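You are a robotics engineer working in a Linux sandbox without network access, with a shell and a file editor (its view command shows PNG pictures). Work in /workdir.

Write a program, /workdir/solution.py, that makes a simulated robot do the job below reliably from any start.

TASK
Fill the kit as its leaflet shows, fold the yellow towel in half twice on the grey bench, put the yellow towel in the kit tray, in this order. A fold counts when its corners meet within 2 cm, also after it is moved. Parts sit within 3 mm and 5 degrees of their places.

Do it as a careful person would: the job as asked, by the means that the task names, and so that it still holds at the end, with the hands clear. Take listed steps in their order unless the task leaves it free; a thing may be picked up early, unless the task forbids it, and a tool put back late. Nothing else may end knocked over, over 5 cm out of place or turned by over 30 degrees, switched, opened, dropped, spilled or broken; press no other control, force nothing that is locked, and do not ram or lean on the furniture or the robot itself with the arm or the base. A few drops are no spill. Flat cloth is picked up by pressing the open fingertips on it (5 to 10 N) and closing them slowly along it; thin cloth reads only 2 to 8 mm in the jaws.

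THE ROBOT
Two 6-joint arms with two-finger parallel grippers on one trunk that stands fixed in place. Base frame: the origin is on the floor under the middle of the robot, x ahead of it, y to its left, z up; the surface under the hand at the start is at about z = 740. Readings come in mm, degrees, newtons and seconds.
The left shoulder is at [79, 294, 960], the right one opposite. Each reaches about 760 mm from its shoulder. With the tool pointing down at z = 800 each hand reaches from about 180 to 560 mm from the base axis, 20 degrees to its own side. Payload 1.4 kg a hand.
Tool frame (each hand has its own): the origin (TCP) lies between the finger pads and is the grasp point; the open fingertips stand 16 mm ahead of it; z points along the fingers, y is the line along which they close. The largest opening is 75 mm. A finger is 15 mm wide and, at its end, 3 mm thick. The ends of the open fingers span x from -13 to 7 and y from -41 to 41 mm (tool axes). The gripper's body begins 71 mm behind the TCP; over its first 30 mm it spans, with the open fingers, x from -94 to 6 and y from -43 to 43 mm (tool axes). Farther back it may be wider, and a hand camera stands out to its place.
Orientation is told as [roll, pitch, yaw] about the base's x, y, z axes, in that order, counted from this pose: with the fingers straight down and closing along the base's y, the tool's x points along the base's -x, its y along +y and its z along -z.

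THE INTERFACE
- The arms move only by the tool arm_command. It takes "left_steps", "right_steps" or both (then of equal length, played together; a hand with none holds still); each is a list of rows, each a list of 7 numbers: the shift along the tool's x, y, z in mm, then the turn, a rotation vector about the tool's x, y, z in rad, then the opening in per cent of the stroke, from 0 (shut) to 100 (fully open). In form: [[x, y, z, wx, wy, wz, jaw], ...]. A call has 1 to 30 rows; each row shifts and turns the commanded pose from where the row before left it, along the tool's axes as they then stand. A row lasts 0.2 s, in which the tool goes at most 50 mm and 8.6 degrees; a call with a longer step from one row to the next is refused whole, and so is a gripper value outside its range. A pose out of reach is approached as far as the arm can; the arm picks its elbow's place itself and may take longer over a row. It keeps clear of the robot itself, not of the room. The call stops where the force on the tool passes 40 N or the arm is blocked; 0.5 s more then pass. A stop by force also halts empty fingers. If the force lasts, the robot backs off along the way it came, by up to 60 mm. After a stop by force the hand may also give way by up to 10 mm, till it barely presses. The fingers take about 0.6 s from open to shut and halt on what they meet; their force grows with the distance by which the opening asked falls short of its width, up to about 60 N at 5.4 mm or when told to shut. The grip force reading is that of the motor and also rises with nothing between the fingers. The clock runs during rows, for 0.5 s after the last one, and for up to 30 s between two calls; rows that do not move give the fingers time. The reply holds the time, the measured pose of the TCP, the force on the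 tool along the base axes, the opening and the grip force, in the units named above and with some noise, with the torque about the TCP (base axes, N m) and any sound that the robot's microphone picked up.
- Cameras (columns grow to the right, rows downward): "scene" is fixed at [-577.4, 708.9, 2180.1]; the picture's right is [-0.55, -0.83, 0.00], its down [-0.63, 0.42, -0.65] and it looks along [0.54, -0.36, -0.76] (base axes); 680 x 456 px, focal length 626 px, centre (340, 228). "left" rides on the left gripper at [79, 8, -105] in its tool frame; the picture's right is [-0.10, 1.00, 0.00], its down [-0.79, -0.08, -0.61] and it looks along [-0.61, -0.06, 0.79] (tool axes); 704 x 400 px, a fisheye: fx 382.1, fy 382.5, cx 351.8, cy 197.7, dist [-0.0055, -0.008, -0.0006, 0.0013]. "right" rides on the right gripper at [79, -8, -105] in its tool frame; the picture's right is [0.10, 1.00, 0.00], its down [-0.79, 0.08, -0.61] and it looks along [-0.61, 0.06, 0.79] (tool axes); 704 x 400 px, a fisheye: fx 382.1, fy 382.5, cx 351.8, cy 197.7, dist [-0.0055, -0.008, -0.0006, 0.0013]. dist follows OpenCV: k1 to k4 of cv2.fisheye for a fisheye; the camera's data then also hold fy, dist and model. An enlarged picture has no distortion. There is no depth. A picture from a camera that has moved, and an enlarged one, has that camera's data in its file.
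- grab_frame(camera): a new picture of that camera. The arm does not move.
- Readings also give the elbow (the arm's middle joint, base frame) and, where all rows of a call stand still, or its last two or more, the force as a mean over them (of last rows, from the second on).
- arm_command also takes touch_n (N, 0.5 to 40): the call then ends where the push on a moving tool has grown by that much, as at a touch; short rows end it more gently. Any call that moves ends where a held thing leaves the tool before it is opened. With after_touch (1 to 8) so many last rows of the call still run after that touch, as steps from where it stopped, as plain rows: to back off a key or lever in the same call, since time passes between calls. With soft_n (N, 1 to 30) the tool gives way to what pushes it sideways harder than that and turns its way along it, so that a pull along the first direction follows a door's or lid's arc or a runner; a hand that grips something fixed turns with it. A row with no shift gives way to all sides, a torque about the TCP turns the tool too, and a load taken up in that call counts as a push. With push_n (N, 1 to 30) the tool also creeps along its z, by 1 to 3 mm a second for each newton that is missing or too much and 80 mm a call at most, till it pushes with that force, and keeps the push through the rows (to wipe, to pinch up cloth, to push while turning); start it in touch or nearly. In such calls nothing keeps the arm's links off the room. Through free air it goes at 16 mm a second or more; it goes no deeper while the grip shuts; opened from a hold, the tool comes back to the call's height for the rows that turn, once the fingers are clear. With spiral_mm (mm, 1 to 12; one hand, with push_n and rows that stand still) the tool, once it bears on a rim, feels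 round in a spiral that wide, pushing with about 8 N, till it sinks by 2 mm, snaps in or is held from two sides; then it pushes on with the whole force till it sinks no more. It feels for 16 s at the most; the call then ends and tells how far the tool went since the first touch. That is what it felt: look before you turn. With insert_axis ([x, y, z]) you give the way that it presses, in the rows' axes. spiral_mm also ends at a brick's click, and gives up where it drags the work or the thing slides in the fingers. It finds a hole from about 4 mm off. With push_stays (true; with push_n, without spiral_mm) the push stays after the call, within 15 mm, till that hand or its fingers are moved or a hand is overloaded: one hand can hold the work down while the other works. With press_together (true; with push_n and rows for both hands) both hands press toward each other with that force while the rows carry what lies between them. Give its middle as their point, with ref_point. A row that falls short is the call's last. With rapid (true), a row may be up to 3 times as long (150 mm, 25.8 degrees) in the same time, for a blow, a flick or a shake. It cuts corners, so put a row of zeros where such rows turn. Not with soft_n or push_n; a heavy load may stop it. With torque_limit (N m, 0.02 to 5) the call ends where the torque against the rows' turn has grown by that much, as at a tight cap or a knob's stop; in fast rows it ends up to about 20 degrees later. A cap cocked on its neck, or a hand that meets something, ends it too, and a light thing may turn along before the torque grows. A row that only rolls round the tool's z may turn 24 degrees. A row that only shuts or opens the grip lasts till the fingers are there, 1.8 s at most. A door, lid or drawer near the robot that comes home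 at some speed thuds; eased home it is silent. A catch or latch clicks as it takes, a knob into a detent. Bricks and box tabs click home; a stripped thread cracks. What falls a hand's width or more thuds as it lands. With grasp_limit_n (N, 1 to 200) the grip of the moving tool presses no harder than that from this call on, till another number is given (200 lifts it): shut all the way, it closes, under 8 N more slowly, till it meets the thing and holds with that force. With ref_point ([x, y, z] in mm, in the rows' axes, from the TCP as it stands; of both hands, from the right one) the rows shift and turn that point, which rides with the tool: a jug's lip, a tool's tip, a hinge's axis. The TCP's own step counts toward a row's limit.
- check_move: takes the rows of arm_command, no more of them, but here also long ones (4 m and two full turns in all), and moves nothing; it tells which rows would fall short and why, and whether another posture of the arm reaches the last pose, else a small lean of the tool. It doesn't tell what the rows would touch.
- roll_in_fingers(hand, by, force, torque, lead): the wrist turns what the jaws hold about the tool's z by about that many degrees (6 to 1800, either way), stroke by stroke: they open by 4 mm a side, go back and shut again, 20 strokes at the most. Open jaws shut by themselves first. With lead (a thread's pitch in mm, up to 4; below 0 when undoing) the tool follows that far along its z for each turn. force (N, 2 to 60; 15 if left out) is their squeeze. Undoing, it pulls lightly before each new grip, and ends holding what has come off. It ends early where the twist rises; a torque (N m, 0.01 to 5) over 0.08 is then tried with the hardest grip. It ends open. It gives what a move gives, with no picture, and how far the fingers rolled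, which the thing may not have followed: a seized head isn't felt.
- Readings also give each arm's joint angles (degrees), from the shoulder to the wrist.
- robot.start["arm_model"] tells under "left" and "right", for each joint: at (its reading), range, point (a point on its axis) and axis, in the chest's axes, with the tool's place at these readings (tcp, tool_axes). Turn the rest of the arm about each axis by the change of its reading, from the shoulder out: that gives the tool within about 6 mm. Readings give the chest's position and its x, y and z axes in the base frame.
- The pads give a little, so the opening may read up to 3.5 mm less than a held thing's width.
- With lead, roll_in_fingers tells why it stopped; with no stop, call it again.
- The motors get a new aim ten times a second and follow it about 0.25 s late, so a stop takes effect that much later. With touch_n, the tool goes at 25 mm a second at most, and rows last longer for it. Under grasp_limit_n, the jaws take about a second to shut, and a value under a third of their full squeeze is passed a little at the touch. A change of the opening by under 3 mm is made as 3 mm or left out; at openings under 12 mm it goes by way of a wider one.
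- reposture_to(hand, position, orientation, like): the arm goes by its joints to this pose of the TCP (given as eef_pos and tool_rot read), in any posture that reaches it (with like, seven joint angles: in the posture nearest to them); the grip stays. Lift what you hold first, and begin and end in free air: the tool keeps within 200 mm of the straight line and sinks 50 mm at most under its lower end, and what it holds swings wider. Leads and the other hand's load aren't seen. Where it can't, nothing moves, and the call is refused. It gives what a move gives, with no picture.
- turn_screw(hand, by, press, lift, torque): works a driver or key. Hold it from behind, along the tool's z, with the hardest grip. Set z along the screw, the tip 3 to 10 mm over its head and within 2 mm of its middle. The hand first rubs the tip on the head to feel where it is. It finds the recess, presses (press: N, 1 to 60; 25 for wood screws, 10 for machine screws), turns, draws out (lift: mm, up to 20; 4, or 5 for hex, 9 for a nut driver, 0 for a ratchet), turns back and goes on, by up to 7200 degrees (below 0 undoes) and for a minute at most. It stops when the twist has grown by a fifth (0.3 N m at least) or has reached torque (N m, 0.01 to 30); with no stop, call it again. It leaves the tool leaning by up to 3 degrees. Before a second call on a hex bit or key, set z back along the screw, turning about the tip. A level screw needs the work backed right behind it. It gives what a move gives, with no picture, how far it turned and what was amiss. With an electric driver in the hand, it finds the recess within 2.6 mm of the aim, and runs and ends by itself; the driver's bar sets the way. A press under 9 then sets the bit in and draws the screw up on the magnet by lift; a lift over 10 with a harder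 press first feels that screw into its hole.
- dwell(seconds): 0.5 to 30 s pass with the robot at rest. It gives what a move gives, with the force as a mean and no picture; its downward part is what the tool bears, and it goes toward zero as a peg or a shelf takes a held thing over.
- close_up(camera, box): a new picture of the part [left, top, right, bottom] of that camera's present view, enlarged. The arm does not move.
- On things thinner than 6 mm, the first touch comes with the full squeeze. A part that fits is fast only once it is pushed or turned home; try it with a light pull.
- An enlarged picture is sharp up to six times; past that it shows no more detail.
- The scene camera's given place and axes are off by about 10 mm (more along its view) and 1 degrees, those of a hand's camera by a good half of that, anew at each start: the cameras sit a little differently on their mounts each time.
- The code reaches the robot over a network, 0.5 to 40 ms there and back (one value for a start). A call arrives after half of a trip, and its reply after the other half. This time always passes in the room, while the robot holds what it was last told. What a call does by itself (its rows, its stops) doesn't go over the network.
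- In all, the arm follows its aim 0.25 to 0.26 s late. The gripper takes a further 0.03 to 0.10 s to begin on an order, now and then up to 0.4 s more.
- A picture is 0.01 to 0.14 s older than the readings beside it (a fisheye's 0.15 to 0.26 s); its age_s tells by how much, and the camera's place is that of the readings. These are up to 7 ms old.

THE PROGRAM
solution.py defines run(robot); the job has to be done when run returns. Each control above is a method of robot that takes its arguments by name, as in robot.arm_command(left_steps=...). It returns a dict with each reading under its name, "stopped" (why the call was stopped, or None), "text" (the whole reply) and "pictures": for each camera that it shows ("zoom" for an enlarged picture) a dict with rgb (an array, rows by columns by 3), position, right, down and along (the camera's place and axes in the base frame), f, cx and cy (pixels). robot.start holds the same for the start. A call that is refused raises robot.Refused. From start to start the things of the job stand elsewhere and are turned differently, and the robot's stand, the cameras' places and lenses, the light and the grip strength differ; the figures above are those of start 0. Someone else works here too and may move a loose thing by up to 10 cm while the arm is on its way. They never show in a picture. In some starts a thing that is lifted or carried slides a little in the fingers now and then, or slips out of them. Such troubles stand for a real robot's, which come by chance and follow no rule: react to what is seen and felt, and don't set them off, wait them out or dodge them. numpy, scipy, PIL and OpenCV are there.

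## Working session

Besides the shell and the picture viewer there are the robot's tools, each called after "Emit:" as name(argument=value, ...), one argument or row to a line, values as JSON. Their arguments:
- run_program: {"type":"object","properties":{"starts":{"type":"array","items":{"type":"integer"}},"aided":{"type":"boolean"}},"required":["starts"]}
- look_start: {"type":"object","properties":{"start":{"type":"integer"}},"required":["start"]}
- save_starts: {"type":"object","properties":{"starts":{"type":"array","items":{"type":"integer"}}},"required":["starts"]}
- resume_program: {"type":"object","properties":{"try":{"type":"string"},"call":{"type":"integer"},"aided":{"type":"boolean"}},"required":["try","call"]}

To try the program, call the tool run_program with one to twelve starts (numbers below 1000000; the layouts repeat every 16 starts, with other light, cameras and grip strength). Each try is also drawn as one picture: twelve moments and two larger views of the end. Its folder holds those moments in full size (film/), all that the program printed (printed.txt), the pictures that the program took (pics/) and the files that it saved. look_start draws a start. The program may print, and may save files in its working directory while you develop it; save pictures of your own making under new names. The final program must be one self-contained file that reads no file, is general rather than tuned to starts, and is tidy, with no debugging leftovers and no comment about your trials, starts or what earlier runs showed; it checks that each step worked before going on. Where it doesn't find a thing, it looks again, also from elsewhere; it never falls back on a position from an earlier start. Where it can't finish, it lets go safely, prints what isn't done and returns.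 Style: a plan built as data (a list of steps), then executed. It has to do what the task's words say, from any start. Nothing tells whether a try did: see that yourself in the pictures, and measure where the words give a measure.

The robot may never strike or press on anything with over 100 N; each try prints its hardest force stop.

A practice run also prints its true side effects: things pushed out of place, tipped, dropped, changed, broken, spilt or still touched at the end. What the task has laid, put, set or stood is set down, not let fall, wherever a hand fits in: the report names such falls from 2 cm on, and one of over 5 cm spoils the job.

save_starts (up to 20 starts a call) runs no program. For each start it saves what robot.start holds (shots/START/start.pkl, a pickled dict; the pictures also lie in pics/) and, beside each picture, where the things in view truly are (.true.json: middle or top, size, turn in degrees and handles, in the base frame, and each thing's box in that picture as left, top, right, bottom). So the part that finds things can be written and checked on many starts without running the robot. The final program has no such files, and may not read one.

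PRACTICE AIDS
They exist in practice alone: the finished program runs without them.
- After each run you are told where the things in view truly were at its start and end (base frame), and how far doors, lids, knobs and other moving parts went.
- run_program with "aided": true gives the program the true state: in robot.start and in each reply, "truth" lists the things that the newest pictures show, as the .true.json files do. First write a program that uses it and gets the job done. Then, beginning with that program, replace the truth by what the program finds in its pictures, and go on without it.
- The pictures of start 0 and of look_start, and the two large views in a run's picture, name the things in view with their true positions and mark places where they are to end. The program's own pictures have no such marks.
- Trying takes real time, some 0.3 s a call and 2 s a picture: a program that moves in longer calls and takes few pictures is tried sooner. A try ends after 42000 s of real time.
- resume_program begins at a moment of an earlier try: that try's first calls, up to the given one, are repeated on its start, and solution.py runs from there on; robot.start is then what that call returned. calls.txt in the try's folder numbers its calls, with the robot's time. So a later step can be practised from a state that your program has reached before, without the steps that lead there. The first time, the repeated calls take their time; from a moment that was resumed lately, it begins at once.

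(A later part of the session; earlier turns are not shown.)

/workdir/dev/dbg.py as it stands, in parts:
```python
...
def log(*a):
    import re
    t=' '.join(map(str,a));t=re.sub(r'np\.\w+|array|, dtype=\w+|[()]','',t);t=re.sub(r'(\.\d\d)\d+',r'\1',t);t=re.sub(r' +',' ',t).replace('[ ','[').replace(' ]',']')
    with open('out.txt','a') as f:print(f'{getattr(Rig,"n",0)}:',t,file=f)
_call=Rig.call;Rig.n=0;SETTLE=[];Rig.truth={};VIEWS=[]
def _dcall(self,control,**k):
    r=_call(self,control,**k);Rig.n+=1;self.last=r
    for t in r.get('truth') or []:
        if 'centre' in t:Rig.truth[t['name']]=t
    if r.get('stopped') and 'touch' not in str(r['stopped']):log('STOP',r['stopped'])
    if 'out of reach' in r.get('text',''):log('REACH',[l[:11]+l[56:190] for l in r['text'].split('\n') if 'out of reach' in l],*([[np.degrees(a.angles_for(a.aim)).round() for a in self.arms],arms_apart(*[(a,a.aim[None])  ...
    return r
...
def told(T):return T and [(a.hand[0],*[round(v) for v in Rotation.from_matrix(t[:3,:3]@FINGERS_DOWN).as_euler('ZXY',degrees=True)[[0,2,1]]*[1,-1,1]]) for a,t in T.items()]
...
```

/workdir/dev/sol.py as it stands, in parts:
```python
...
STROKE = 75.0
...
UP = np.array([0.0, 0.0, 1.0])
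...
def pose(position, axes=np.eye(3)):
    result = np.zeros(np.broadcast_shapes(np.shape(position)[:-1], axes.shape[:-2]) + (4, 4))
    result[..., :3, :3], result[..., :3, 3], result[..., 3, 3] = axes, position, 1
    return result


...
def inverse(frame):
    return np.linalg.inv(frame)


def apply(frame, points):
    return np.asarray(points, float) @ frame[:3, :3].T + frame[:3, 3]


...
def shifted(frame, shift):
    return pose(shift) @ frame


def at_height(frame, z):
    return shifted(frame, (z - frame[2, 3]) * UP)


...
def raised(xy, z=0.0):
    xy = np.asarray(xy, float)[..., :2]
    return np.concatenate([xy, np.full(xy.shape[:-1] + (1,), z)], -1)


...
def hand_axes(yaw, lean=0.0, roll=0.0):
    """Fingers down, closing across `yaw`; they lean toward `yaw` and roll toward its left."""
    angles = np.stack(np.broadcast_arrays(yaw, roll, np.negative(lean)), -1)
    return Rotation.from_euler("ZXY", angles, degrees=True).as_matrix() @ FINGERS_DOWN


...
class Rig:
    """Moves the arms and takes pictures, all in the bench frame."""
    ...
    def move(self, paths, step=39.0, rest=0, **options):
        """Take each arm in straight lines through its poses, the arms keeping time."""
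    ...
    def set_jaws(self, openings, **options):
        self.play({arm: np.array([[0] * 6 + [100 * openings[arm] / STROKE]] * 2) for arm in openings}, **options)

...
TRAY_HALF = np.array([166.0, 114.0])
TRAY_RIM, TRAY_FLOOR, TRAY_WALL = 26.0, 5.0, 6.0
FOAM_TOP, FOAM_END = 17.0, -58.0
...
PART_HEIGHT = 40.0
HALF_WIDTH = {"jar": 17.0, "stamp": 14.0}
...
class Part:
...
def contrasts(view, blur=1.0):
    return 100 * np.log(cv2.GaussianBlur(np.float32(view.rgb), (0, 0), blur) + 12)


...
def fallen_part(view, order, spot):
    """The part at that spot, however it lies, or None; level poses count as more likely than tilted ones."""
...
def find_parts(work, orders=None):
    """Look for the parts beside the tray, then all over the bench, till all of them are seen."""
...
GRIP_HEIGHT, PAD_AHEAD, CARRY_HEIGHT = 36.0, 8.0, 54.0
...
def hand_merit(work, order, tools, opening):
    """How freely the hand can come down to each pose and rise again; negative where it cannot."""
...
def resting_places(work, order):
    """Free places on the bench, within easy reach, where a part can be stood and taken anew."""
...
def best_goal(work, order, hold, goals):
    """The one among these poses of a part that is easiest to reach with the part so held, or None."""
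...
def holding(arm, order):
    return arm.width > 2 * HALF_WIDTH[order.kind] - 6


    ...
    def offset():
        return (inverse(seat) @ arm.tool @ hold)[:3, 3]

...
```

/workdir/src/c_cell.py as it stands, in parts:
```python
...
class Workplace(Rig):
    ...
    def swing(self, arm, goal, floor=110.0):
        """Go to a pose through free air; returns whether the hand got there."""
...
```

```bash
cd /workdir && cat src/d_parts.py && cat src/j_plan.py
```

```text
# ---------------------------------------------------------------- finding the parts

LABEL_TINT = 0.14 * toward(40)
# Half width and height of the lines that run round a part, from its foot to its top.
RINGS = {"jar": [(15.3, 0), (16, 26.5), (17, 32), (17, 40)], "stamp": [(13, 0), (14, 12), (14, 40)]}


@dataclass(eq=False)
class Part:
    """A jar or a stamp. Its frame stands in the middle of its foot; a fallen one shows no motif."""

    kind: str
    tint: np.ndarray
    frame: np.ndarray
    motif: np.ndarray = None

    @property
    def place(self):
        return self.frame[:2, 3]

    @property
    def middle(self):
        return apply(self.frame, PART_HEIGHT / 2 * UP)

    @property
    def fallen(self):
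        return self.motif is None

    def unlikeness(self, other):
        """Degrees between the hues of two parts; far more for parts of different kinds."""
        return abs(wrapped(heading(self.tint) - heading(other.tint))) + 360 * (self.kind != other.kind)

    def motif_fits(self, model):
        """How well this part's motif matches the model's, turned by none, one, two or three quarters."""
        mine, theirs = (cv2.GaussianBlur(part.motif, (0, 0), 1.2) for part in (self, model))
        return np.array([cv2.matchTemplate(np.rot90(mine, -k).copy(), theirs[5:-5, 5:-5], cv2.TM_CCOEFF_NORMED).max()
                         for k in range(4)]) * (self.kind == "stamp")

    def turned_like(self, model):
        """This part with its frame turned so that its motif lies in it as the model's does."""
        quarters = int(np.argmax(self.motif_fits(model)))
        return Part(self.kind, self.tint, self.frame @ pose([0, 0, 0], yawed(90 * quarters)),
                    np.rot90(self.motif, -quarters))


def chroma(colours):
    """Where colours lie on the colour wheel: hue as the direction, saturation as the length."""
    return colours @ toward(np.array([0, 120, 240])) / (colours.max(-1, keepdims=True) + 0.08)


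def balanced(work, view):
    """The picture in units of the bench's own grey."""
    points = grid(*BENCH, 8)
    colours, seen = view.colours(raised(points))
    seen &= (abs(points[..., 1] - work.tray[1, 3]) > TRAY_HALF[1] + 20) & (points[..., 0] < 220)
    seen &= colours[..., 2] > 0.4 * colours[..., 0]
    colours = colours[seen] if seen.sum() > 50 else view.rgb.reshape(-1, 3)
    blueness = (colours[:, 2] + 1.0) / (colours[:, 0] + 1.0)
    greyest = colours[(blueness >= np.percentile(blueness, 40)) & (blueness <= np.percentile(blueness, 80))]
    return (cv2.GaussianBlur(view.rgb, (0, 0), 0.6) / np.median(greyest, 0)).astype(np.float32)


def top_outline(kind, count=40):
    shape, normals = section(kind, count)
    return np.c_[raised(HALF_WIDTH[kind] * shape, PART_HEIGHT), raised(normals)]


def outline_scores(plan, kind, yaw):
    """How well the outline of a part's top fits at each cell of a plan with 1 mm cells."""
    outline = top_outline(kind, 20).reshape(-1, 2, 3) @ yawed(yaw).T
    total, edges = 0, {}
    for (x, y, _), normal in outline:
        direction = round(float(heading(normal))) % 180
        if direction not in edges:
            c, s = toward(direction).tolist()
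            step = np.sqrt(abs(c * c * plan[0] + 2 * c * s * plan[1] + s * s * plan[2]))
            edges[direction] = step / (step + 0.05)
        total = total + np.roll(edges[direction], (-round(x), -round(y)), (0, 1))
    return total / len(outline)


def describe(kind, frame, colours_at):
    """A part with the tint and the motif of its top; `colours_at` gives the colours of points."""
    points = raised(grid([-12, -12], [12, 12], 0.5), PART_HEIGHT)
    top = colours_at(apply(frame, points))
    tints = chroma(top)[length(points[..., :2]) < 12]
    return Part(kind, np.average(tints, 0, length(tints) ** 3 + 1e-9), frame, top.min(-1))


def parts_in(work, view, area, foot=0.0):
    """The upright parts in that area, with their feet at that height, whose tops the picture shows."""
    image = balanced(work, view)
    logarithm = np.log(image + 0.25)
    places = raised(grid(*area, 1.0), foot)
    pixels = view.project(places + PART_HEIGHT * UP)
    along_x, along_y = np.gradient(cv2.GaussianBlur(sample(logarithm, pixels), (0, 0), 0.7), axis=(0, 1))
    plain = cv2.erode(sample(view.clear, pixels), np.ones((3, 3)))
    plan = [plain * np.sum(a * b, -1) for a, b in ((along_x, along_x), (along_x, along_y), (along_y, along_y))]
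    colourful = length(cv2.blur(chroma(sample(image, pixels)), (21, 21)))
    found = []
    for kind, yaws, least in (("jar", [0], 0.17), ("stamp", range(0, 90, 6), 0.08)):
        scores = np.array([outline_scores(plan, kind, yaw) for yaw in yaws])
        best = scores.max(0) * (colourful > least)
        peaks = np.argwhere((best > 0.5) & (best == ndimage.maximum_filter(best, 7)))
        for row, column in sorted(peaks.tolist(), key=lambda cell: -best[tuple(cell)])[:50]:
            guess = pose(places[row, column], yawed(yaws[np.argmax(scores[:, row, column])]))
            close = 0.8 + 0.6 * view.focal[0] / length(view.eye - guess[:3, 3] - PART_HEIGHT * UP)
            frame, fitting, _ = fit_edges(view, 100 * logarithm, guess, lambda eye: top_outline(kind),
                                          (3, 2), [3, 3, 0, 0, 0, 5 * (kind == "stamp")], close)
            part = describe(kind, frame, lambda points: sample(image, view.project(points)))
            rough = np.std((part.motif - cv2.GaussianBlur(part.motif, (0, 0), 4))[5:-5, 5:-5])
            part.dbg = (best[row, column], fitting, round(float(rough), 3))
            if fitting >= 28 and (rough < 0.03 if kind == "jar" else rough > 0.04 and part.motif.max() > 0.5):
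                found.append((best[row, column] + fitting / 100, part))
    parts = []
    for _, part in sorted(found, key=lambda entry: -entry[0]):
        if all(length(part.place - other.place) > 26 for other in parts):
            parts.append(part)
    return parts


def body_points(kind, frame, margin=0.0):
    """Points round a part's foot and top."""
    shape = section("jar", 12)[0] if kind == "jar" else toward(np.arange(45, 360, 90)) * np.sqrt(2)
    return apply(frame, np.vstack([raised(shape * (HALF_WIDTH[kind] + margin), z) for z in (0, PART_HEIGHT)]))


def part_edges(kind, eye):
    """A part's edges as seen from `eye`: rows of a point, its outward side and the edge's direction."""
    shape, normals = section(kind, 40)
    facing = np.sum((eye[:2] - HALF_WIDTH[kind] * shape) * normals, 1) > 0
    edges = []
    for half, z in RINGS[kind]:
        whole = z == np.clip(eye[2], 0, PART_HEIGHT)
        edges.append(np.c_[raised(half * shape, z), raised(normals), raised(left_of(normals))][facing | whole])
    if kind == "jar":
        spread = np.degrees(np.arccos(min(1, 16 / length(eye[:2]))))
        corners, heights = 16 * toward(heading(eye) + np.array([-spread, spread])), np.linspace(3, 24, 7)
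    else:
        corners, heights = 14 * np.array([[1, 1], [1, -1], [-1, -1], [-1, 1]]), np.linspace(14, 38, 8)
        corners = corners[(np.sign(corners) * eye[:2] > 14).any(1)]
    edges += [np.r_[corner, z, unit(corner), 0, UP] for corner in corners for z in heights]
    return np.vstack(edges)


def contrasts(view, blur=1.0):
    return 100 * np.log(cv2.GaussianBlur(np.float32(view.rgb), (0, 0), blur) + 12)


def edge_scores(view, image, kind, frames, width=1.5):
    """For poses of a part that are turned much alike: how sharp its edges are, and how plain beyond them."""
    middle = frames[len(frames) // 2]
    edges = part_edges(kind, apply(inverse(middle), view.eye))
    pixels, across = view.project(apply_each(frames, edges[:, :3])), edge_normals(view, middle, edges)[1]
    beyond = sample(image, pixels + width * across)
    steps, ripples = length(beyond - sample(image, pixels - width * across)), length(np.diff(beyond, axis=1))
    return np.mean(steps / (steps + 15), 1) - 0.5 * np.mean(ripples / (ripples + 30), 1)


def fit_part(view, pivot, kind, frame, spans):
    """The part's pose by this picture, or None; `spans` limit the search along and about the pivot's axes."""
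    image, place = contrasts(view), inverse(pivot) @ frame
    slides = np.array(list(itertools.product(*(range(-span, span + 1, step)
                                               for span, step in zip(spans, (1, 1, 2, 3, 3, 3))))))
    trials = pivot @ pose(slides[:, :3], turn(np.radians(slides[:, 3:])))
    change = length(slides * [1, 1, 1, 0.6, 0.6, 0.6])
    scores = edge_scores(view, image, kind, trials @ place) - 0.08 * change / (change + 6)
    edges = part_edges(kind, apply(inverse(trials[np.argmax(scores)] @ place), view.eye))
    edges = np.c_[apply(place, edges[:, :3]), edges[:, 3:6] @ place[:3, :3].T, edges[:, 6:] @ place[:3, :3].T]
    whole = copy.copy(view)
    whole.clear = np.ones_like(view.clear)
    best, _, share = fit_edges(whole, image, trials[np.argmax(scores)], lambda eye: edges, (4, 3, 2),
                               np.array(spans) / 12 + [1, 1, 0.5, 0.3, 0.3, 0.3], 1.0)
    view.dbg = (slides[np.argmax(scores)], round(float(scores.max()), 2), round(share, 2))
    VIEWS[-1].update(fit=best @ place, kind=kind, guess=frame)
    return best @ place if share > 0.5 and scores.max() > 0.42 else None


def order_for(work, part):
    """The leaflet's part that this one is, or None."""
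    order = min(work.orders, key=lambda order: part.unlikeness(order) - 100 * part.motif_fits(order).max())
    return order if part.unlikeness(order) < 55 else None


def notice_parts(work, view, area):
    """Note the loose parts that the picture shows in that area; returns their orders."""
    noticed = []
    for part in parts_in(work, view, np.clip(area, *BENCH)):
        top = apply(part.frame, PART_HEIGHT * UP)
        order = order_for(work, part)
        if (order is not None and order not in [*noticed, *work.filled] and unit(view.eye - top)[2] > 0.5
                and work.leaflet_room(top) > 10 and work.tray_room(part.middle) > 8
                and edge_scores(view, contrasts(view), part.kind, part.frame[None])[0] > 0.55):
            work.parts[order] = part.turned_like(order)
            noticed.append(order)
    return noticed


def known_frames(work, but):
    """Where all parts but one are, loose or in their pockets."""
    frames = {order: part.frame for order, part in work.parts.items()}
    frames.update({order: work.tray @ order.frame for order in work.filled})
    return {order: frame for order, frame in frames.items() if order is not but}


def tinted_spots(work, view, order):
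    """Places where the picture shows the order's colour on something other than a known part."""
    tints = chroma(balanced(work, view))
    paint = unit(order.tint - LABEL_TINT * (order.kind == "stamp"))
    tinted = np.uint8(view.clear * (tints @ paint > np.maximum(0.93 * length(tints), 0.22)))
    for other, frame in known_frames(work, order).items():
        outline = view.project(body_points(other.kind, frame, 4))
        cv2.fillConvexPoly(tinted, cv2.convexHull(np.clip(outline, -9000, 9000).astype(np.int32)), 0)
    _, _, stats, middles = cv2.connectedComponentsWithStats(cv2.morphologyEx(tinted, cv2.MORPH_OPEN, np.ones((4, 4))))
    spots = view.onto(middles, 20)
    areas = stats[:, cv2.CC_STAT_AREA] * (length(spots - view.eye) / view.focal[0]) ** 2
    likely = ((areas > 200) & (areas < 3000) & (work.leaflet_room(spots) > 5)
              & (np.clip(spots[:, :2], *BENCH) == spots[:, :2]).all(1))
    return spots[likely][np.argsort(-areas[likely])]


def fallen_part(view, order, spot):
    """The part at that spot, however it lies, or None; level poses count as more likely than tilted ones."""
    kind, coarse, fine = order.kind, contrasts(view, 2.0), contrasts(view)
    half = HALF_WIDTH[kind]
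    matches = []
    for tilt, yaw in itertools.product((90, 0, 180, 70, 110, 45, 20), range(0, 360, 10)):
        if tilt % 180 or yaw < (90 if kind == "stamp" else 1):
            heights = np.array([0, TRAY_FLOOR, FOAM_TOP]) + (half if tilt == 90 else PART_HEIGHT / 2)
            middles = [view.onto(view.project(spot), z) + raised(grid([-14, -14], [14, 14], 2)) for z in heights]
            axes = Rotation.from_euler("ZY", [yaw, tilt], degrees=True).as_matrix()
            frames = pose(np.reshape(middles, (-1, 3)), axes) @ pose(-PART_HEIGHT / 2 * UP)
            doubt = 0.12 * bool(tilt % 90) + 0.06 * (tilt % 180 == 0)
            scores = edge_scores(view, coarse, kind, frames, 3.0)
            matches.append((scores.max() - doubt, doubt, frames[np.argmax(scores)]))
    nudges = np.array([twist([x, y, 0, 0, 0, yaw]) for x, y, yaw in
                       itertools.product(np.linspace(-2, 2, 7), np.linspace(-2, 2, 7), range(-6, 7, 2))])
    best, least = None, 0.48
    for _, doubt, frame in sorted(matches, key=lambda match: -match[0])[:20]:
        pivot = pose(apply(frame, PART_HEIGHT / 2 * UP))
        frames = pivot @ nudges @ inverse(pivot) @ frame
        scores = edge_scores(view, fine, kind, frames) - doubt
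        if scores.max() > least:
            best, least = Part(kind, order.tint, frames[np.argmax(scores)]), scores.max()
    log('fallen', spot, least, None if best is None else (best.middle, best.frame[:3, 2]))
    return best


def find_fallen(work, order, view):
    """Take a close look at each patch of the order's colour, till one of them proves to be the part."""
    for spot in tinted_spots(work, view, order)[:3]:
        work.face(work.right, spot + raised(grid([-30, -30], [30, 30], 60)).reshape(-1, 3), border=50, within=330)
        work.tag = 'fallen'
        near = work.look(work.right)
        if order in notice_parts(work, near, spot[:2] + [[-60], [60]]):
            return True
        spots = [other for other in tinted_spots(work, near, order) if length(other - spot) < 40]
        part = fallen_part(near, order, spots[0]) if spots else None
        if part is not None:
            work.parts[order] = part
            return True
    return False


def find_parts(work, orders=None):
    """Look for the parts beside the tray, then all over the bench, till all of them are seen."""
    missing = [order for order in orders or work.orders if order not in work.filled]
    beside, everywhere = np.array([BENCH[0] + 30, [290, -140]]), BENCH + [[30, 30], [-130, -500]]
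    for area, within in ((beside, 420), (everywhere, 450), (beside, 330), (everywhere, 350)):
        points = raised(grid(*area, 35), PART_HEIGHT).reshape(-1, 3)
        points = points[work.leaflet_room(points) > 20]
        for view in work.survey(work.right, points, 6, border=40, within=within, steepness=0.65):
            noticed = notice_parts(work, view, area + [[-50], [50]])
            missing = [order for order in missing if order not in noticed]
            if orders or within != 420:
                missing = [order for order in missing if not find_fallen(work, order, view)]
            if not missing:
                return
    raise Failure(f"{len(missing)} of the kit's parts could not be found")


# ---------------------------------------------------------------- the plan

def let_go(work):
    """Lower whatever the hands hold, release it and rise clear."""
    for arm in work.arms:
        arm.forget_command()
    laden = [arm for arm in work.arms if holds(arm)]
    if laden:
        overhang = BENCH[0, 0] + 150 - min(arm.tool[0, 3] for arm in laden)
        if work.towel is not None and overhang > 0:
            busy = [arm for arm in work.arms if not work.is_parked(arm)]
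            work.move({arm: [shifted(arm.tool, [overhang, 0, 10])] for arm in busy or laden}, step=20)
        lowered = {arm: [at_height(arm.tool, min(arm.tool[2, 3], GRIP_HEIGHT - PAD_AHEAD))] for arm in laden}
        work.move(lowered, step=10, touch_n=12)
        work.set_jaws({arm: arm.width + JAW_SPARE if work.towel is None else 60 for arm in laden})
    low = [arm for arm in work.arms if arm.tool[2, 3] < 80]
    if low:
        work.move({arm: [drawn_back(arm.tool), at_height(work.outward(arm, drawn_back(arm.tool), 60 * (len(low) - 1)), 110)]
                   for arm in low}, step=12)
    part_arms(work)


def part_arms(work):
    """Take the arms apart in small steps, each the way that gains most room."""
    shifts = 30 * np.array(list(itertools.product((-1, 0, 1), (-1, 0, 1), (0, 1))))
    for arm, other in [work.arms, work.arms[::-1]] * 5:
        tools = shifted(arm.tool, shifts)
        room = arms_apart((arm, tools), (other, other.tool[None]))[:, 0]
        if room.min() > 20:
            return
        work.move({arm: [tools[np.argmax(room - crowding(hand_room(work, arm, tools)))]]}, step=15)


def clear_hands(work):
    for arm in work.arms:
        work.park(arm)


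@dataclass(frozen=True)
class Step:
    """One step of the plan. When it fails, the work is taken up again `back` steps before it."""

    task: str
    action: Callable
    arguments: tuple = ()
    back: int = 0
    tries: int = 2


JOB = [
    Step("find the kit tray", find_tray),
    Step("draw the tray clear of the robot", uncover_tray, back=1),
    Step("calibrate the left arm", calibrate_arm, ("left",)),
    Step("calibrate the right arm", calibrate_arm, ("right",)),
    Step("find the leaflet", find_leaflet),
    Step("read the leaflet", read_leaflet, back=1),
    Step("find the kit's parts", find_parts),
    Step("put the ink jars in their pockets", fill_pockets, ("jar",), back=1, tries=3),
    Step("put the stamps in their pockets", fill_pockets, ("stamp",), back=2, tries=3),
    Step("check the kit", check_kit, back=3, tries=3),
    Step("slide the tray aside", make_room),
    Step("spread the towel", spread_towel, tries=8),
    Step("smooth the towel", smooth_towel, back=1, tries=12),
    Step("lay the towel's corner down", lay_corner_down, back=2, tries=8),
    Step("fold the towel once", fold_once, back=3, tries=6),
    Step("check the first fold", check_fold, back=4, tries=6),
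    Step("raise a ridge across the doubled towel", raise_ridge, back=1, tries=5),
    Step("fold the towel again", fold_again, back=6, tries=5),
    Step("check the second fold", check_stack, back=7, tries=6),
    Step("put the towel in the tray", stow_towel, back=8, tries=6),
    Step("check the towel in the tray", check_tray, back=9, tries=4),
]
TIDYING = [
    Step("slide the tray back", fetch_tray),
    Step("take the hands clear", clear_hands),
]


def execute(work, plan):
    """Work through the plan; returns the steps that are left undone."""
    position, failures = 0, Counter()
    while position < len(plan):
        step = plan[position]
        try:
            step.action(work, *step.arguments)
            position += 1
        except (Failure, work.robot.Refused, ValueError, LookupError, cv2.error) as trouble:
            print(f"Trouble in the step '{step.task}': {trouble}.")
            let_go(work)
            failures[step] += 1
            if failures[step] == step.tries:
                break
            position -= step.back
    return plan[position:]


def run(robot):
    work = Workplace(robot)
    undone = execute(work, JOB) + execute(work, TIDYING)
    print("Not done: " + "; ".join(step.task for step in undone) if undone else "The job is done.")
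```

```bash
cd /workdir && head -c 7000 runs/168_start82/out.txt
```

```text
21: found 300 30 230 242, 0.98 [249.3 -380.4 740.] 44.04
21: drag [0. 251.4] [26.1 -111. 27.9] ['r', 0, -4, 0] 8.42
56: cal left [0.8 0.8 1.2 0.8 1.2 0.6 1.4 1.2 1.1 1.2]
81: cal right [1.7 0.9 1.7 1. 1. 0.9 1.4 1.4 1.2 1.4]
85: CP next 4 find_leaflet t 238.7 199
89: ['jar', 2, 0.68, 'jar', -130, 0.43, 'jar', 109, 0.36, 'stamp', 4, 0.65, 'stamp', -129, 0.34, 'stamp', 91, 0.31, 'stamp', -72, 0.28]
90: CP next 5 read_leaflet t 244.3 204
100: CP next 6 find_parts t 261.7 219
100: plan seats ['r', -50, 0, 0]
102: take jar 109 [-5.9 -170.6] True [0, 0, 0, 0, 0, 0], 0.56, 0.68
107:  hold [-3 0 0 0 0 0] 0.52 0.71 tray 208, 0.92
109:  hold [0 0 0 0 0 0] 0.53 0.69 tray 206, 0.93
113:  down 1 [-0.8 0. 1.8] [-1.2 -0.1 -1.5] [2.1, 1.0]
118:  seated 187, 0.94 1.5 0.1 0.77, 40, 0.00
118: plan seats ['r', -10, 0, 0]
120: take jar 2 [-33.4 -247.8] True [0, 0, 0, 0, 0, 0], 0.59, 0.62
125:  hold [-1 0 -4 0 0 0] 0.52 0.69 tray 193, 0.96
127:  hold [0 0 0 0 0 0] 0.58 0.73 tray 193, 0.95
135:  down 3 [-1.6 -1.5 10.1] [-3.1 -0.1 10.9] [1.3 -1. 2.] [1.2 -0.3 -1.1] [0.8, 1.6]
140:  seated 174, 0.93 0.3 0.2 0.83, 40, 0.00
140: plan seats ['r', -60, 0, 0]
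142: take jar -130 [223.4 -189.7] True [0, 0, 0, 0, 0, 0], 0.57, 0.64
147:  hold [-1 -1 0 0 0 0] 0.55 0.7 tray 159, 0.96
149:  hold [0 0 0 0 0 0] 0.59 0.75 tray 155, 0.97
154:  down 1 [-0.6 0.8 3.5] [-0.3 0.8 -1.8] [2.4, 0.7]
159:  seated 138, 0.99 0.5 0.1 0.81, 40, 0.00
160: CP next 7 fill_pockets t 344.4 301
160: plan seats ['r', 35, 0, 0]
162: take stamp -129 [71. -191.9] True [1, 0, 0, 0, 0, 0], 0.68, 0.71
167:  hold [0 0 -4 0 -3 0] 0.63 0.83 tray 215, 1.0
169:  hold [1 0 -2 0 0 0] 0.64 0.83 tray 203, 0.99
178:  down 3 [-0.3 0.9 10.8] [-3.3 -0. 10.7] [2.2 -0.1 1.9] [1.6 -0.7 -1.] [1.4, 0.8]
183:  seated 193, 0.99 1.0 0.3 0.85, 40, 0.23
183: plan seats ['r', -145, 0, 0]
186: take stamp 4 [54.9 -254.1] True [0, 0, 0, 0, 0, 0], 0.7, 0.81
189: STOP stopped in row 3 right hand: the held thing left the tool; the commanded pose is now the measured one
190: plan seats ['r', 34, 0, 0]
193: take stamp 4 [53.6 -256.5] False [-14, -10, -14, 0, 0, 0], 0.1, 0.0
199: fallen [75.1 -326.3 20.] 0.68 [72.1, -319.2, 19.], [0.3, -1. , 0.]
199: plan seats ['r', 47, 0, 0]
202: take stamp -72 [134.7 -161.6] True [0, 0, 0, 0, 0, 0], 0.72, 0.91
206: STOP stopped in row 18 right hand: the held thing left the tool; the commanded pose is now the measured one
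222: fallen [2.2 108.4 20.] 0.52 [10.5, 112.2, 14.], [-0.2, -1. , 0.]
222: plan seats ['r', -59, 0, 0]
224: take stamp 91 [83.2 -358.4] True [1, 0, -2, 0, 0, 0], 0.64, 0.84
230:  hold [1 -1 0 0 0 0] 0.6 0.75 tray 133, 0.99
232:  hold [0 0 0 0 0 0] 0.68 0.79 tray 124, 0.98
239:  down 2 [-0.4 -1.1 12.7] [2.2 -0.3 2.] [1.9 0.2 0.6] [0.3, 1.1]
244:  seated 125, 1.0 1.0 0.4 0.87, 40, 0.20
244: plan resting_places ['r', 80, 46, 0]
246: take stamp -72 [14. 131.9] False [-14, -11, -14, 0, 0, 0], 0.28, 0.32
271: fallen [3.6 109.8 20.] 0.55 [9.8, 114.9, 14.], [-0.1, -1. , 0.]
271: plan resting_places ['r', 84, 46, 0]
273: take stamp -72 [11.9 134.8] False [-13, -10, -14, 0, 0, 0], 0.27, 0.3
280: fallen [3.3 107.3 20.] 0.53 [9.2, 107.8, 19.], [-0., -1., 0.]
280: plan resting_places ['r', 88, 50, 0]
282: take stamp -72 [9.9 127.8] False [7, 6, 12, 0, 0, 0], 0.28, 0.45
307: fallen [2.2 108.4 20.] 0.49 [4.6, 119.7, 14.], [-1., 0., 0.]
307: plan resting_places ['r', 4, 46, 0]
309: take stamp -72 [24.6 119.7] False [-10, -12, -14, 0, 0, 0], 0.25, 0.3
333: fallen [2.6 108.4 20.] 0.52 [3.8, 106.2, 14.], [1. , -0.2, 0.]
333: plan resting_places ['r', -20, -38, 0]
336: take stamp -72 [-15.7 110.4] False [-4, 3, 10, 0, 0, 0], 0.36, 0.34
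366: fallen [2.5 106.1 20.] 0.54 [6.1, 110.4, 14.], [-0.3, -1. , 0.]
366: plan resting_places ['r', 72, 46, 0]
367: REACH ["right hand n: row 22 row 22: the arm would meet the robot's body; short by 4.0 mm and 4.0 degrees"]
367: RESYNC 41.44, 16.42
368: REACH ["right hand n: row 2 row 2: the arm would meet the robot's body; short by 5.0 mm and 6.0 degrees"]
368: RESYNC 41.42, 16.49
369: REACH ["right hand n: row 7 row 7: the arm would meet the robot's body; short by 25.0 mm and 0.0 degrees"]
369: RESYNC 50.66, 0.75
370: take stamp -72 [12.2 129.4] False [-14, -3, 12, 0, 0, 0], 0.2, 0.47
382: fallen [3. 105.9 20.] 0.52 [1.8, 105.5, 14.], [1. , -0.3, 0.]
382: plan resting_places ['r', -16, -38, 0]
384: take stamp -72 [-17.4 111.1] False [-6, 6, 12, 0, 0, 0], 0.35, 0.39
409: fallen [0.2 109.6 20.] 0.57 [5.3, 113.8, 14.], [-0.2, -1. , 0.]
409: plan resting_places ['r', 80, 46, 0]
411: take stamp -72 [8.8 133.5] False [-13, -8, -14, 0, 0, 0], 0.3, 0.37
435: fallen [4.9 113.4 20.] 0.50 [3.9, 111.9, 14.], [-0.9, 0.3, 0.]
435: plan lying_places ['r', -20, 38, 10]
437: take stamp -72 [22.7 105.1] False [-1, -1, 0, 0, 0, 0], 0.3, 0.24
461: fallen [4.2 110.3 20.] 0.53 [3.5, 106.8, 14.], [1. , -0.2, 0.]
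461: plan resting_places ['r', -16, -38, 0]
463: take stamp -72 [-16. 111.] False [3, 1, 2, 0, 0, 0], 0.36, 0.43
484: fallen [2.4 109.6 20.] 0.56 [2.1, 109. , 14.], [0.9, -0.3, 0.]
484: plan resting_places ['r', -20, -38, 0]
486: take stamp -72 [-16.7 115.9] False [-7, 4, 12, 0, 0, 0], 0.4, 0.38
507: fallen [3.2 108.4 20.] 0.53 [4.2, 112. , 14.], [0.9, -0.4, 0.]
507: plan resting_places ['r', -26, -38, 0]
509: take stamp -72 [-14.3 119.5] False [-8, -9, 14, 0, 0, 0], 0.33, 0.39
524: fallen [3.1 112.8 20.] 0.53 [2.7, 109.8, 14.], [1. , -0.3, 0.]
524: plan resting_places ['r', -16, -38, 0]
526: take stamp -72 [-16.5 115.3] False [0, -3, 2, 0, 0, 0], 0.33, 0.5
553: fallen [4. 112.4 20.] 0.51 [4. , 109.7, 14.], [-0.9, 0.4, 0.]
553: plan lying_places ['r', 154, -21, -10]
555: take stamp -72 [22.5 102.2] False [-1, 0, 0, 0, 0, 0], 0.32, 0.45
580: fallen [4.7 111.4 20.] 0.53 [-1.3, 113.8, 14.], [0., 1., 0.]
580: plan lying_places ['r', 90, -22, 0]
582: take stamp -72 [-1.3 93.8] False [0, -3, 2, 0, 0, 0], 0.33, 0.46
604: fallen [2.3 108.5 20.] 0.54 [1.8, 107.7, 14.], [0.9, -0.3, 0.]
604: plan resting_places ['r', -24, -38, 0]
606: take stamp -72 [-17. 114.5] False [-7, 6, 14, 0, 0, 0], 0.38, 0.36
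632: fallen [2.5 107.4 20.] 0.53 [2.8, 109.2, 14.], [0.9, -0.4, 0.]
632: plan resting_places ['r', -34, -38, 0]
634: take stamp -72 [-15.8 116.7] False [-5, 4, 12, 0, 0, 0], 0.33, 0.39
658: fallen [3.3 109.6 20.] 0.48 None
665: fallen [2.2 108.2 20.] 0.54 [10.3, 112.9, 14.], [-0.2, -1. , 0.]
665: plan resting_places ['r', 80, 46, 0]
667: take stamp -72 [13.8 132.6] False [-14, -10, -12, 0, 0, 0], 0.3, 0.32
692: fallen [4.2 110.8 20.] 0.53 [2.8, 111.1, 14.], [-0.9, 0.3, 0.]
692: plan lying_places ['r', -20, 26, 10]
694: take stamp -72 [21.6 104.2] False [-2, 2, -4, 0, 0, 0], 0.29, 0.32
718: fallen [4.1 109.7 20.] 0.54 [3.5, 119.6, 19.], [-1., -0., 0.]
718: plan resting_places ['r', 2, 50, 0]
720: take stamp -72 [23.5 120.3] False [-3, -11, -14, 0, 0, 0], 0.23, 0.33
746: fallen [1.8 109.6 20.] 0.55 [9. , 113.3, 14.], [-0.1, -1. , 0.]
746: FAIL put the stamps in their pockets not every stamp went into its pocket
747: CP next 5 fill
```

```bash
cd /workdir && ./ed <<'EOF'
F('d').rep('''def fallen_part(view, order, spot):
    """The part at that spot, however it lies, or None; level poses count as more likely than tilted ones."""
    kind, coarse, fine = order.kind, contrasts(view, 2.0), contrasts(view)
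    half = HALF_WIDTH[kind]
    matches = []
    for tilt, yaw in itertools.product((90, 0, 180, 70, 110, 45, 20), range(0, 360, 10)):
        if tilt % 180 or yaw < (90 if kind == "stamp" else 1):
            heights = np.array([0, TRAY_FLOOR, FOAM_TOP]) + (half if tilt == 90 else PART_HEIGHT / 2)
''','''def fallen_part(work, view, order, spot):
    """The part at that spot, however it lies, or None; level poses count as more likely than tilted ones."""
    kind, coarse, fine = order.kind, contrasts(view, 2.0), contrasts(view)
    at_tray = (abs(apply(inverse(work.tray), spot)[:2]) < TRAY_HALF + 25).all()
    tilts, floors = ((90, 0, 180, 70, 110, 45, 20), (0, TRAY_FLOOR, FOAM_TOP)) if at_tray else ((90, 180), (0,))
    matches = []
    for tilt, yaw in itertools.product(tilts, range(0, 360, 10)):
        if tilt % 180 or yaw < (90 if kind == "stamp" else 1):
            heights = np.add(floors, HALF_WIDTH[kind] if tilt == 90 else PART_HEIGHT / 2)
''').rep('fallen_part(near, order, spots[0])','fallen_part(work, near, order, spots[0])')
F('f').rep('''        if offset()[2] < 3:
''','''        if offset()[2] < depth - 5.5:
''').rep('''def fill_pockets(work, kind):
    """Put all parts of this kind into their pockets, the nearest first."""
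    for _ in range(25):
''','''def fish_out(work, order):
    """Take a part that lies askew just as it comes between the wide open fingers, and lay it on the free bench."""
    arm, middle = work.right, work.parts[order].middle
    yaw, lean = (axis.ravel() for axis in np.meshgrid(np.arange(0, 360, 10), (0, 10, -10, 20, -20, 30)))
    tools = pose(raised(middle[:2], max(middle[2], 16) + PAD_AHEAD), hand_axes(yaw, lean))
    merit = hand_merit(work, order, tools, STROKE)
    tool = tools[np.argmax(np.where(merit > 0, merit - 0.1 * abs(lean), -np.inf))]
    hold = inverse(tool) @ pose(middle - PART_HEIGHT / 2 * UP)
    place = best_goal(work, order, hold, resting_places(work, order))
    log('fish', middle, told({arm: tool}), merit.max(), place is not None)
    if merit.max() <= 0 or place is None:
        return
    arm.jaw = STROKE
    if work.swing(arm, shifted(tool, CARRY_HEIGHT * UP), GRIP_HEIGHT + CARRY_HEIGHT):
        work.move({arm: [tool]}, step=6, touch_n=10)
        work.set_jaws({arm: 0}, grasp_limit_n=40)
        work.move({arm: [shifted(tool, CARRY_HEIGHT * UP)]}, step=18)
    if holding(arm, order):
        goal = place @ inverse(hold)
        work.swing(arm, at_height(goal, CARRY_HEIGHT), GRIP_HEIGHT + CARRY_HEIGHT)
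        work.move({arm: [at_height(goal, PART_HEIGHT / 2)]}, step=4, touch_n=8)
        work.set_jaws({arm: STROKE})
        work.move({arm: [at_height(goal, GRIP_HEIGHT + CARRY_HEIGHT)]}, step=15)
    find_parts(work, [order])


def fill_pockets(work, kind):
    """Put all parts of this kind into their pockets, the nearest first."""
    misses = Counter()
    for _ in range(25):
''').rep('''            (insert if destination is seats else set_down)(work, order, hold, goal)
''','''            (insert if destination is seats else set_down)(work, order, hold, goal)
        elif work.parts[order].fallen:
            misses[order] += 1
            if misses[order] % 2 == 0:
                fish_out(work, order)
''')
EOF
python3 - <<'EOF'
s=open('/workdir/dev/dbg.py').read()
s=s.replace("    r=_call(self,control,**k);Rig.n+=1","    if time.time()-_T0>getattr(Rig,'cap',9999)+700:raise RuntimeError('HARD CAP')\n    r=_call(self,control,**k);Rig.n+=1")
open('/workdir/dev/dbg.py','w').write(s)
EOF
grep -n "^TRAY_HALF\|^FOAM_TOP\|TRAY_FLOOR *[,=].*=\|^STROKE\|^PART_HEIGHT" src/*.py; cat src/h_cloth.py
```

```text
src/a_base.py:21:STROKE = 75.0
src/b_tray.py:5:TRAY_HALF = np.array([166.0, 114.0])
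src/b_tray.py:6:TRAY_RIM, TRAY_FLOOR, TRAY_WALL = 26.0, 5.0, 6.0
src/b_tray.py:7:FOAM_TOP, FOAM_END = 17.0, -58.0
src/b_tray.py:10:PART_HEIGHT = 40.0


# ---------------------------------------------------------------- handling cloth

PINCH_FORCE, PINCH_SPAN, PINCH_INSET = 7.0, 58.0, 36.0
# Turns of a hand about the axes of a hanger, those that disturb the cloth least coming first.
NUDGE_COST = np.array([1, 0.3, 1.3])
NUDGES = np.array(sorted(itertools.product(range(-72, 73, 8), repeat=3), key=lambda angles: length(NUDGE_COST * angles)))
IMPOSSIBLE = 1000


def tip_pose(place, axes):
    """The hand's pose with the lowest edge of its fingertips at this place."""
    drop = np.minimum(axes[..., 2, 0] * 7, axes[..., 2, 0] * -13)
    return pose(place - FINGERTIP * axes[..., 2] - drop[..., None] * UP, axes)


def hand_room(work, arm, tools, opening=20.0):
    """How freely the hand can take each pose; negative where it cannot."""
    room = np.minimum(arm.slack(tools) - 2, arm.body_room(tools) - 8)
    shape = hand_points(arm, opening)
    points, margin = apply_each(tools[room > 0], shape), np.where(shape[:, 2] > -20, -10, 8)
    rooms = [points[..., 2] - margin, work.leaflet_room(points) - 10, work.tray_room(points) - margin / 2,
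             parts_room(work, points, None) - 4]
    room[room > 0] = np.minimum(room[room > 0], np.min(rooms, (0, 2), initial=10))
    return room


def cheapest(choices):
    """Given each hand's poses with their costs: the best set in which the arms keep apart, and its cost."""
    picks = {arm: np.argsort(costs)[:90] for arm, (_, costs) in choices.items()}
    tools, costs = ([choices[arm][column][pick] for arm, pick in picks.items()] for column in (0, 1))
    total = costs[0]
    if len(choices) == 2:
        total = np.add.outer(*costs) + crowding(arms_apart(*zip(choices, tools)) / 3 - 7)
    best = np.unravel_index(np.argmin(total), total.shape)
    return {arm: poses[k] for arm, poses, k in zip(choices, tools, best)}, total[best]


def crowding(room):
    """The cost of having so little room."""
    return 5 * np.maximum(5 - room, 0) + IMPOSSIBLE * (room <= 0)


def eased(work, tools, bar=np.eye(4)):
    """The poses nearest to these that the hands can take with their fingertips in the same places."""
    for count, enough in ((1, 15), (300, IMPOSSIBLE), (len(NUDGES), np.inf)):
        turns = bar[:3, :3] @ turn(np.radians(NUDGES[:count])) @ bar[:3, :3].T
        choices = {}
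        for arm, tool in tools.items():
            poses = pose(apply(tool, FINGERTIP * UP), turns @ tool[:3, :3]) @ pose(-FINGERTIP * UP)
            choices[arm] = poses, length(NUDGES[:count] * NUDGE_COST) + crowding(hand_room(work, arm, poses))
        best, cost = cheapest(choices)
        if cost < enough:
            break
    return best


def glide(work, stations, step, rest=0, bar=np.eye(4)):
    """Take the fingertips through these sets of poses, the hands turning only as far as they must."""
    path = [{arm: arm.aim for arm in stations[0]}]
    for station in stations:
        tools = eased(work, station, bar)
        if max(gap(path[-1][arm], tools[arm])[1] for arm in tools) > 12:
            path.append(eased(work, {arm: blend(path[-1][arm], tools[arm], 0.5) for arm in tools}, bar))
        path.append(tools)
    work.move({arm: [tools[arm] for tools in path[1:]] for arm in path[0]}, step, rest)
    if max(gap(arm.tool, tool)[0] for arm, tool in path[-1].items()) > 35:
        raise Failure("the hands did not get where they were sent")


def pinches(work, arm, place, axes, yaws, travel=UP):
    """Poses with their costs for a pinch along one of the headings `axes`, the middle one for choice.

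    The hand faces roughly one of the `yaws`, and can go on by `travel` without turning.
    """
    axis, yaw, lean = (values.ravel() for values in np.meshgrid(axes, yaws, np.arange(-30, 55, 3)))
    tools = tip_pose(place, hand_axes(axis + 90 * np.sign(wrapped(yaw - axis)), lean))
    room = np.minimum(hand_room(work, arm, tools, 55), arm.slack(shifted(tools, travel + 40 * UP)))
    room[room > 0] = np.minimum(room[room > 0], hand_room(work, arm, shifted(tools[room > 0], travel)))
    return tools, abs(lean) + 1.7 * abs(axis - np.mean(axes)) + 12 * abs(arm.angles_for(tools)[:, 5]) + crowding(room)


def plan_pinch(work, places, axes, yaws, play=0, hands=None, travels=(UP, UP)):
    """The best hands and poses for pinches at one or two places on the bench, or None."""
    places, slews = raised(places), np.arange(-play, play + 1, 10)
    places[:, 2] = TRAY_FLOOR * (work.tray_room(places + UP) < 0)
    teams = [arms for arms in itertools.permutations(hands or work.arms, len(places))
             if (places[0] - places[-1]) @ (arms[0].shoulder - arms[-1].shoulder) >= 0]
    plans = [cheapest({arm: pinches(work, arm, place, axis + slews, yaw, travel)
                       for arm, place, axis, yaw, travel in zip(arms, places, axes, yaws, travels)}) for arms in teams]
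    tools, cost = min(plans, key=lambda plan: plan[1])
    return tools if cost < IMPOSSIBLE else None


def holds(arm):
    return arm.squeeze > 1.2 and arm.width > 1.5


def hover(work, tools, opening):
    """Bring the open hands over these poses, each from its own side."""
    for arm in work.arms:
        if arm not in tools:
            work.park(arm)
    above = eased(work, {arm: work.outward(arm, shifted(tools[arm], 85 * UP), 120 * (len(tools) - 1)) for arm in tools})
    for arm in sorted(above, key=work.is_parked):
        arm.jaw = opening
        work.reach(arm, above[arm], 120)
    work.move({arm: [shifted(tool, 55 * UP)] for arm, tool in tools.items()}, step=20, rest=1)


def press(work, tools, tolerance):
    """Set the fingertips down on the cloth and press on it."""
    near = {arm: shifted(tool, 10 * UP) for arm, tool in tools.items()}
    work.move({arm: [tool] for arm, tool in near.items()}, step=20, rest=1)
    work.settle(near, tolerance)
    work.move({arm: [shifted(arm.aim, -9 * UP)] for arm in tools}, step=6)
    work.bear_down(tools, PINCH_FORCE)
    log('press', *[(inverse(t) @ a.tool @ pose(16 * UP))[:3, 3] - 16 * UP for a, t in tools.items()])


def pinch(work, tools, opening=PINCH_SPAN, tolerance=20):
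    """Gather the cloth into a ridge between the fingertips; a hand that misses tries again, opened wider."""
    hover(work, tools, opening)
    for _ in range(3):
        press(work, tools, tolerance)
        clamp(work, tools)
        tools = {arm: tool for arm, tool in tools.items() if not holds(arm)}
        if not tools:
            return
        full(work, *tools)
        work.move({arm: [shifted(tool, 25 * UP)] for arm, tool in tools.items()}, step=12)
        work.set_jaws({arm: STROKE for arm in tools})
    raise Failure("the fingers did not catch the cloth")


def work_jaws(work, arms, opening, anchor=None):
    """Take the jaws slowly to this opening; the finger nearer to the point `anchor` stays in its place."""
    count, paths, openings = int(max(abs(arm.jaw - opening) for arm in arms) / 4.4) + 1, {}, {}
    for arm in arms:
        way = arm.aim[:3, 1] * [1, 1, abs(arm.aim[2, 1]) > 0.4]
        way *= 0 if anchor is None else np.sign(way @ (anchor - arm.aim[:3, 3]))
        openings[arm] = [*np.linspace(arm.jaw, opening, count)[1:], opening, opening]
        paths[arm] = [shifted(arm.aim, (arm.jaw - jaw) / 2 * way) for jaw in openings[arm]]
    work.follow(paths, openings, grasp_limit_n=9)


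def clamp(work, arms, anchor=None):
    """Shut the jaws gently on the cloth, and harder where it resists."""
    work_jaws(work, arms, 0, anchor)
    log('pinch', *[(a.hand[0], a.width) for a in arms])
    wads = {arm: 0 for arm in arms if arm.width > 7}
    if wads:
        work.set_jaws(wads, grasp_limit_n=35)
        log('wad', *[a.width for a in wads])


class Hanger:
    """The hands that hold the cloth, moved as one rigid bar.

    The bar's frame lies midway between the fingertips, with y along the bar; the cloth trails along x.
    """

    def __init__(self, work, arms, trailing):
        tips = [apply(arm.tool, FINGERTIP * UP) for arm in arms]
        if len(tips) == 2:
            trailing += wrapped(heading(tips[0] - tips[1]) + 90 - trailing, 180)
        self.work = work
        self.frame = pose(raised(np.mean(tips, 0)), yawed(trailing))
        self.hands = {arm: inverse(at_height(self.frame, tip[2])) @ arm.tool for arm, tip in zip(arms, tips)}
        self.sides = {arm: np.sign(round(apply(hand, FINGERTIP * UP)[1])) for arm, hand in self.hands.items()}

    @property
    def place(self):
        return self.frame[:2, 3]

    @property
    def loaded(self):
        return all(map(holds, self.hands))

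    def go(self, frames, step=25.0, rest=0):
        """Carry the bar through these frames."""
        spans = [(*ends, int(max(np.divide(gap(*ends), (170, 35)))) + 1) for ends in zip([self.frame, *frames], frames)]
        frames = [blend(first, second, (k + 1) / count) for first, second, count in spans for k in range(count)]
        glide(self.work, [{arm: frame @ hand for arm, hand in self.hands.items()} for frame in frames], step, rest, frames[-1])
        self.frame = frames[-1]

    def widen(self, distance):
        self.hands = {arm: shifted(hand, [0, self.sides[arm] * distance / 2, 0]) for arm, hand in self.hands.items()}

    def tighten(self):
        """Draw the hands apart till the cloth holds them back; returns how far apart they are then."""
        for _ in range(10):
            self.widen(24)
            self.go([self.frame], 6, 1)
            asked, span = (length(np.subtract(*(apply(tool, FINGERTIP * UP) for tool in tools)))
                           for tools in (self.hands.values(), [arm.tool for arm in self.hands]))
            if asked - span > 11 or not self.loaded:
                break
        log('taut', asked, span)
        self.widen(span - asked - 3)
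        return span

    def trail(self, end, stations, step):
        """Trail the cloth onto the bench toward the frame `end`; a station is a distance from it, a height and a tilt."""
        frames = [end @ twist([x, 0, z, 0, -tilt, 0]) for x, z, tilt in stations]
        self.go(frames[:1], 22, 4)
        log('bar', tips(self.work, levelled(self.frame)), rel(levelled(self.frame)))
        say(self.work, 'hung')
        self.go(frames[1:], step, 1)
        say(self.work, 'laid')
        self.work.expect_towel(end, [-50, -180], [stations[0][1] + 20, 180])

    def withdraw(self):
        """Rise from the cloth and feel that none of it has stayed between the fingers."""
        self.widen(90)
        self.go([at_height(levelled(self.frame), 110)])
        self.work.set_jaws({arm: 0 for arm in self.hands}, grasp_limit_n=200)
        say(self.work, 'free')
        if any(map(holds, self.hands)):
            raise Failure("the cloth clings to the fingers")

    def lay_out(self, end, hang, run):
        """Lay out cloth that hangs that far down over the distance `run`, and smooth out the pinched ridges.

        The hands come down toward the cloth, so that a drooping corner is not tucked under; that leaves a pleat.
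        """
        self.work.hangings += 1
        beyond = end @ pose([40, 0, 0])
        tools = {arm: beyond @ hand for arm, hand in self.hands.items()}
        tools, _ = cheapest({arm: pinches(self.work, arm, raised(apply(tool, FINGERTIP * UP)),
                                          heading(tool[:3, 1]) + np.arange(-60, 61, 10), heading(tool[:3, 1]) - 90)
                             for arm, tool in tools.items()})
        log('release', told(tools))
        self.hands = {arm: inverse(beyond) @ tool for arm, tool in tools.items()}
        stations = [(run, hang + 30), (run - 30, hang - 10), (0.8 * hang, 0.75 * hang), (0.48 * hang, 0.45 * hang), (20, 55)]
        self.trail(end, [(min(x, run), z, 0) for x, z in stations], 25)
        self.widen(-16)
        self.go([end @ pose([30, 0, 36]), end @ pose([60, 0, 3])], 7)
        self.work.bear_down(self.hands, 4)
        work_jaws(self.work, self.hands, STROKE, apply(end, [hang, 0, 0]))
        say(self.work, 'open')
        self.go([end @ pose(45 * UP)], 12)
        self.withdraw()

    def double(self, end, hang, run, tilt):
        """Lift cloth by its middle till its halves hang together, and draw it down flat over the distance `run`.

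        The ends brush the bench for a long way first, so that no corner is tucked under.
        """
        self.go([at_height(self.frame, z) for z in (60, hang + 35)], 15)
        log('lifted', told({arm: arm.tool for arm in self.hands}), tips(self.work, levelled(self.frame)), rel(levelled(self.frame)))
        self.go([end @ pose([run, 0, hang + 30])], 22)
        stations = [(run, hang + 12, 0), (run - 20, hang - 3, 0), (run - 75, hang - 27, 0.2), (20, 18, 1), (0, 9, 1)]
        self.trail(end, np.array(stations) * [1, 1, tilt], 15)


def smooth(work, corners, slack, middle):
    """Draw two opposite corners of the open towel apart by `slack`, then brush their tips outward and flat in turn.

    The hands share the way so that the towel turns and moves toward the frame `middle`.
    """
    corners = sorted(corners, key=work.towel.dog_ear)
    tips = np.array([corner.tip for corner in corners])
    ways = unit(tips - tips[::-1])
    axis = heading(ways[0])
    askew = np.clip(np.radians(wrapped(heading(middle[:3, 0]) + 45 - axis, 90)) * TOWEL_DIAGONAL, -slack, slack)
    draws = sum(raised(np.clip(total / 2 + lines @ (middle[:2, 3] - tips.mean(0)), *sorted((0, total)))[:, None] * lines)
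                for total, lines in ((slack, ways), (askew, left_of(ways))))
    # A corner that is hard to reach goes without its brushing, or is even held farther in.
    for spans in itertools.product(*[(44 if work.towel.dog_ear(corner) > 0 else 28, 0, -36) for corner in corners]):
        places = tips + (np.minimum(spans, 0)[:, None] - 34) * ways
        ends = draws + raised(np.maximum(spans, 0)[:, None] * ways)
        tools = plan_pinch(work, places, [axis] * 2, [(axis - 90, axis + 90)] * 2, 80, travels=ends)
        if tools:
            break
    else:
        raise Failure("the towel's corners cannot be reached")
    log('smooth', told(tools), round(slack), draws[:, :2].round().ravel(), spans)
    paths = {}
    for (arm, tool), draw in zip(tools.items(), draws):
        pressing = [arm.preloaded(shifted(tool, share * draw), -5 * UP) for share in (0, 0, 1)]
        paths[arm] = [shifted(tool, 15 * UP), shifted(tool, 2 * UP), *pressing]
    hover(work, tools, 0)
    work.move(paths, step=8, rest=1)
    say(work, 'stroked')
    for (arm, tool), draw, end in zip(tools.items(), draws, ends):
        paths[arm] = [shifted(tool, end + z * UP) for z in (5, 1, 30, 90)]
        work.move({arm: [shifted(tool, draw + 6 * UP), *paths[arm][:2], arm.preloaded(shifted(tool, end), -5 * UP)]}, step=8)
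    say(work, 'brushed')
    work.move({arm: path[2:3] for arm, path in paths.items()}, step=15)
    glide(work, [{arm: path[3] for arm, path in paths.items()}], 20)


def uncurl(work, corner, span):
    """Brush a curled tip down and crease it the other way by a pinch of this span, so that it stays down."""
    way, narrow = raised(toward(corner.inward)), 10
    place = raised(corner.apex) + (span + 5) * way
    tools = plan_pinch(work, [place], [corner.inward], [(corner.inward - 90, corner.inward + 90)], 30)
    if tools is None:
        raise Failure("the towel's corners cannot be reached")
    log('uncurl', span, told(tools), corner.apex)
    hover(work, tools, narrow)
    work.move({arm: [shifted(tool, 7 * UP)] for arm, tool in tools.items()}, step=20, rest=1)
    work_jaws(work, tools, span, place + 100 * way)
    press(work, {arm: shifted(tool, (narrow - span) / 2 * way) for arm, tool in tools.items()}, 2)
    for opening in (4, span + 5):
        work_jaws(work, tools, opening, place + 100 * way)
    work.move({arm: [shifted(arm.tool, 50 * UP)] for arm in tools}, step=10)
```

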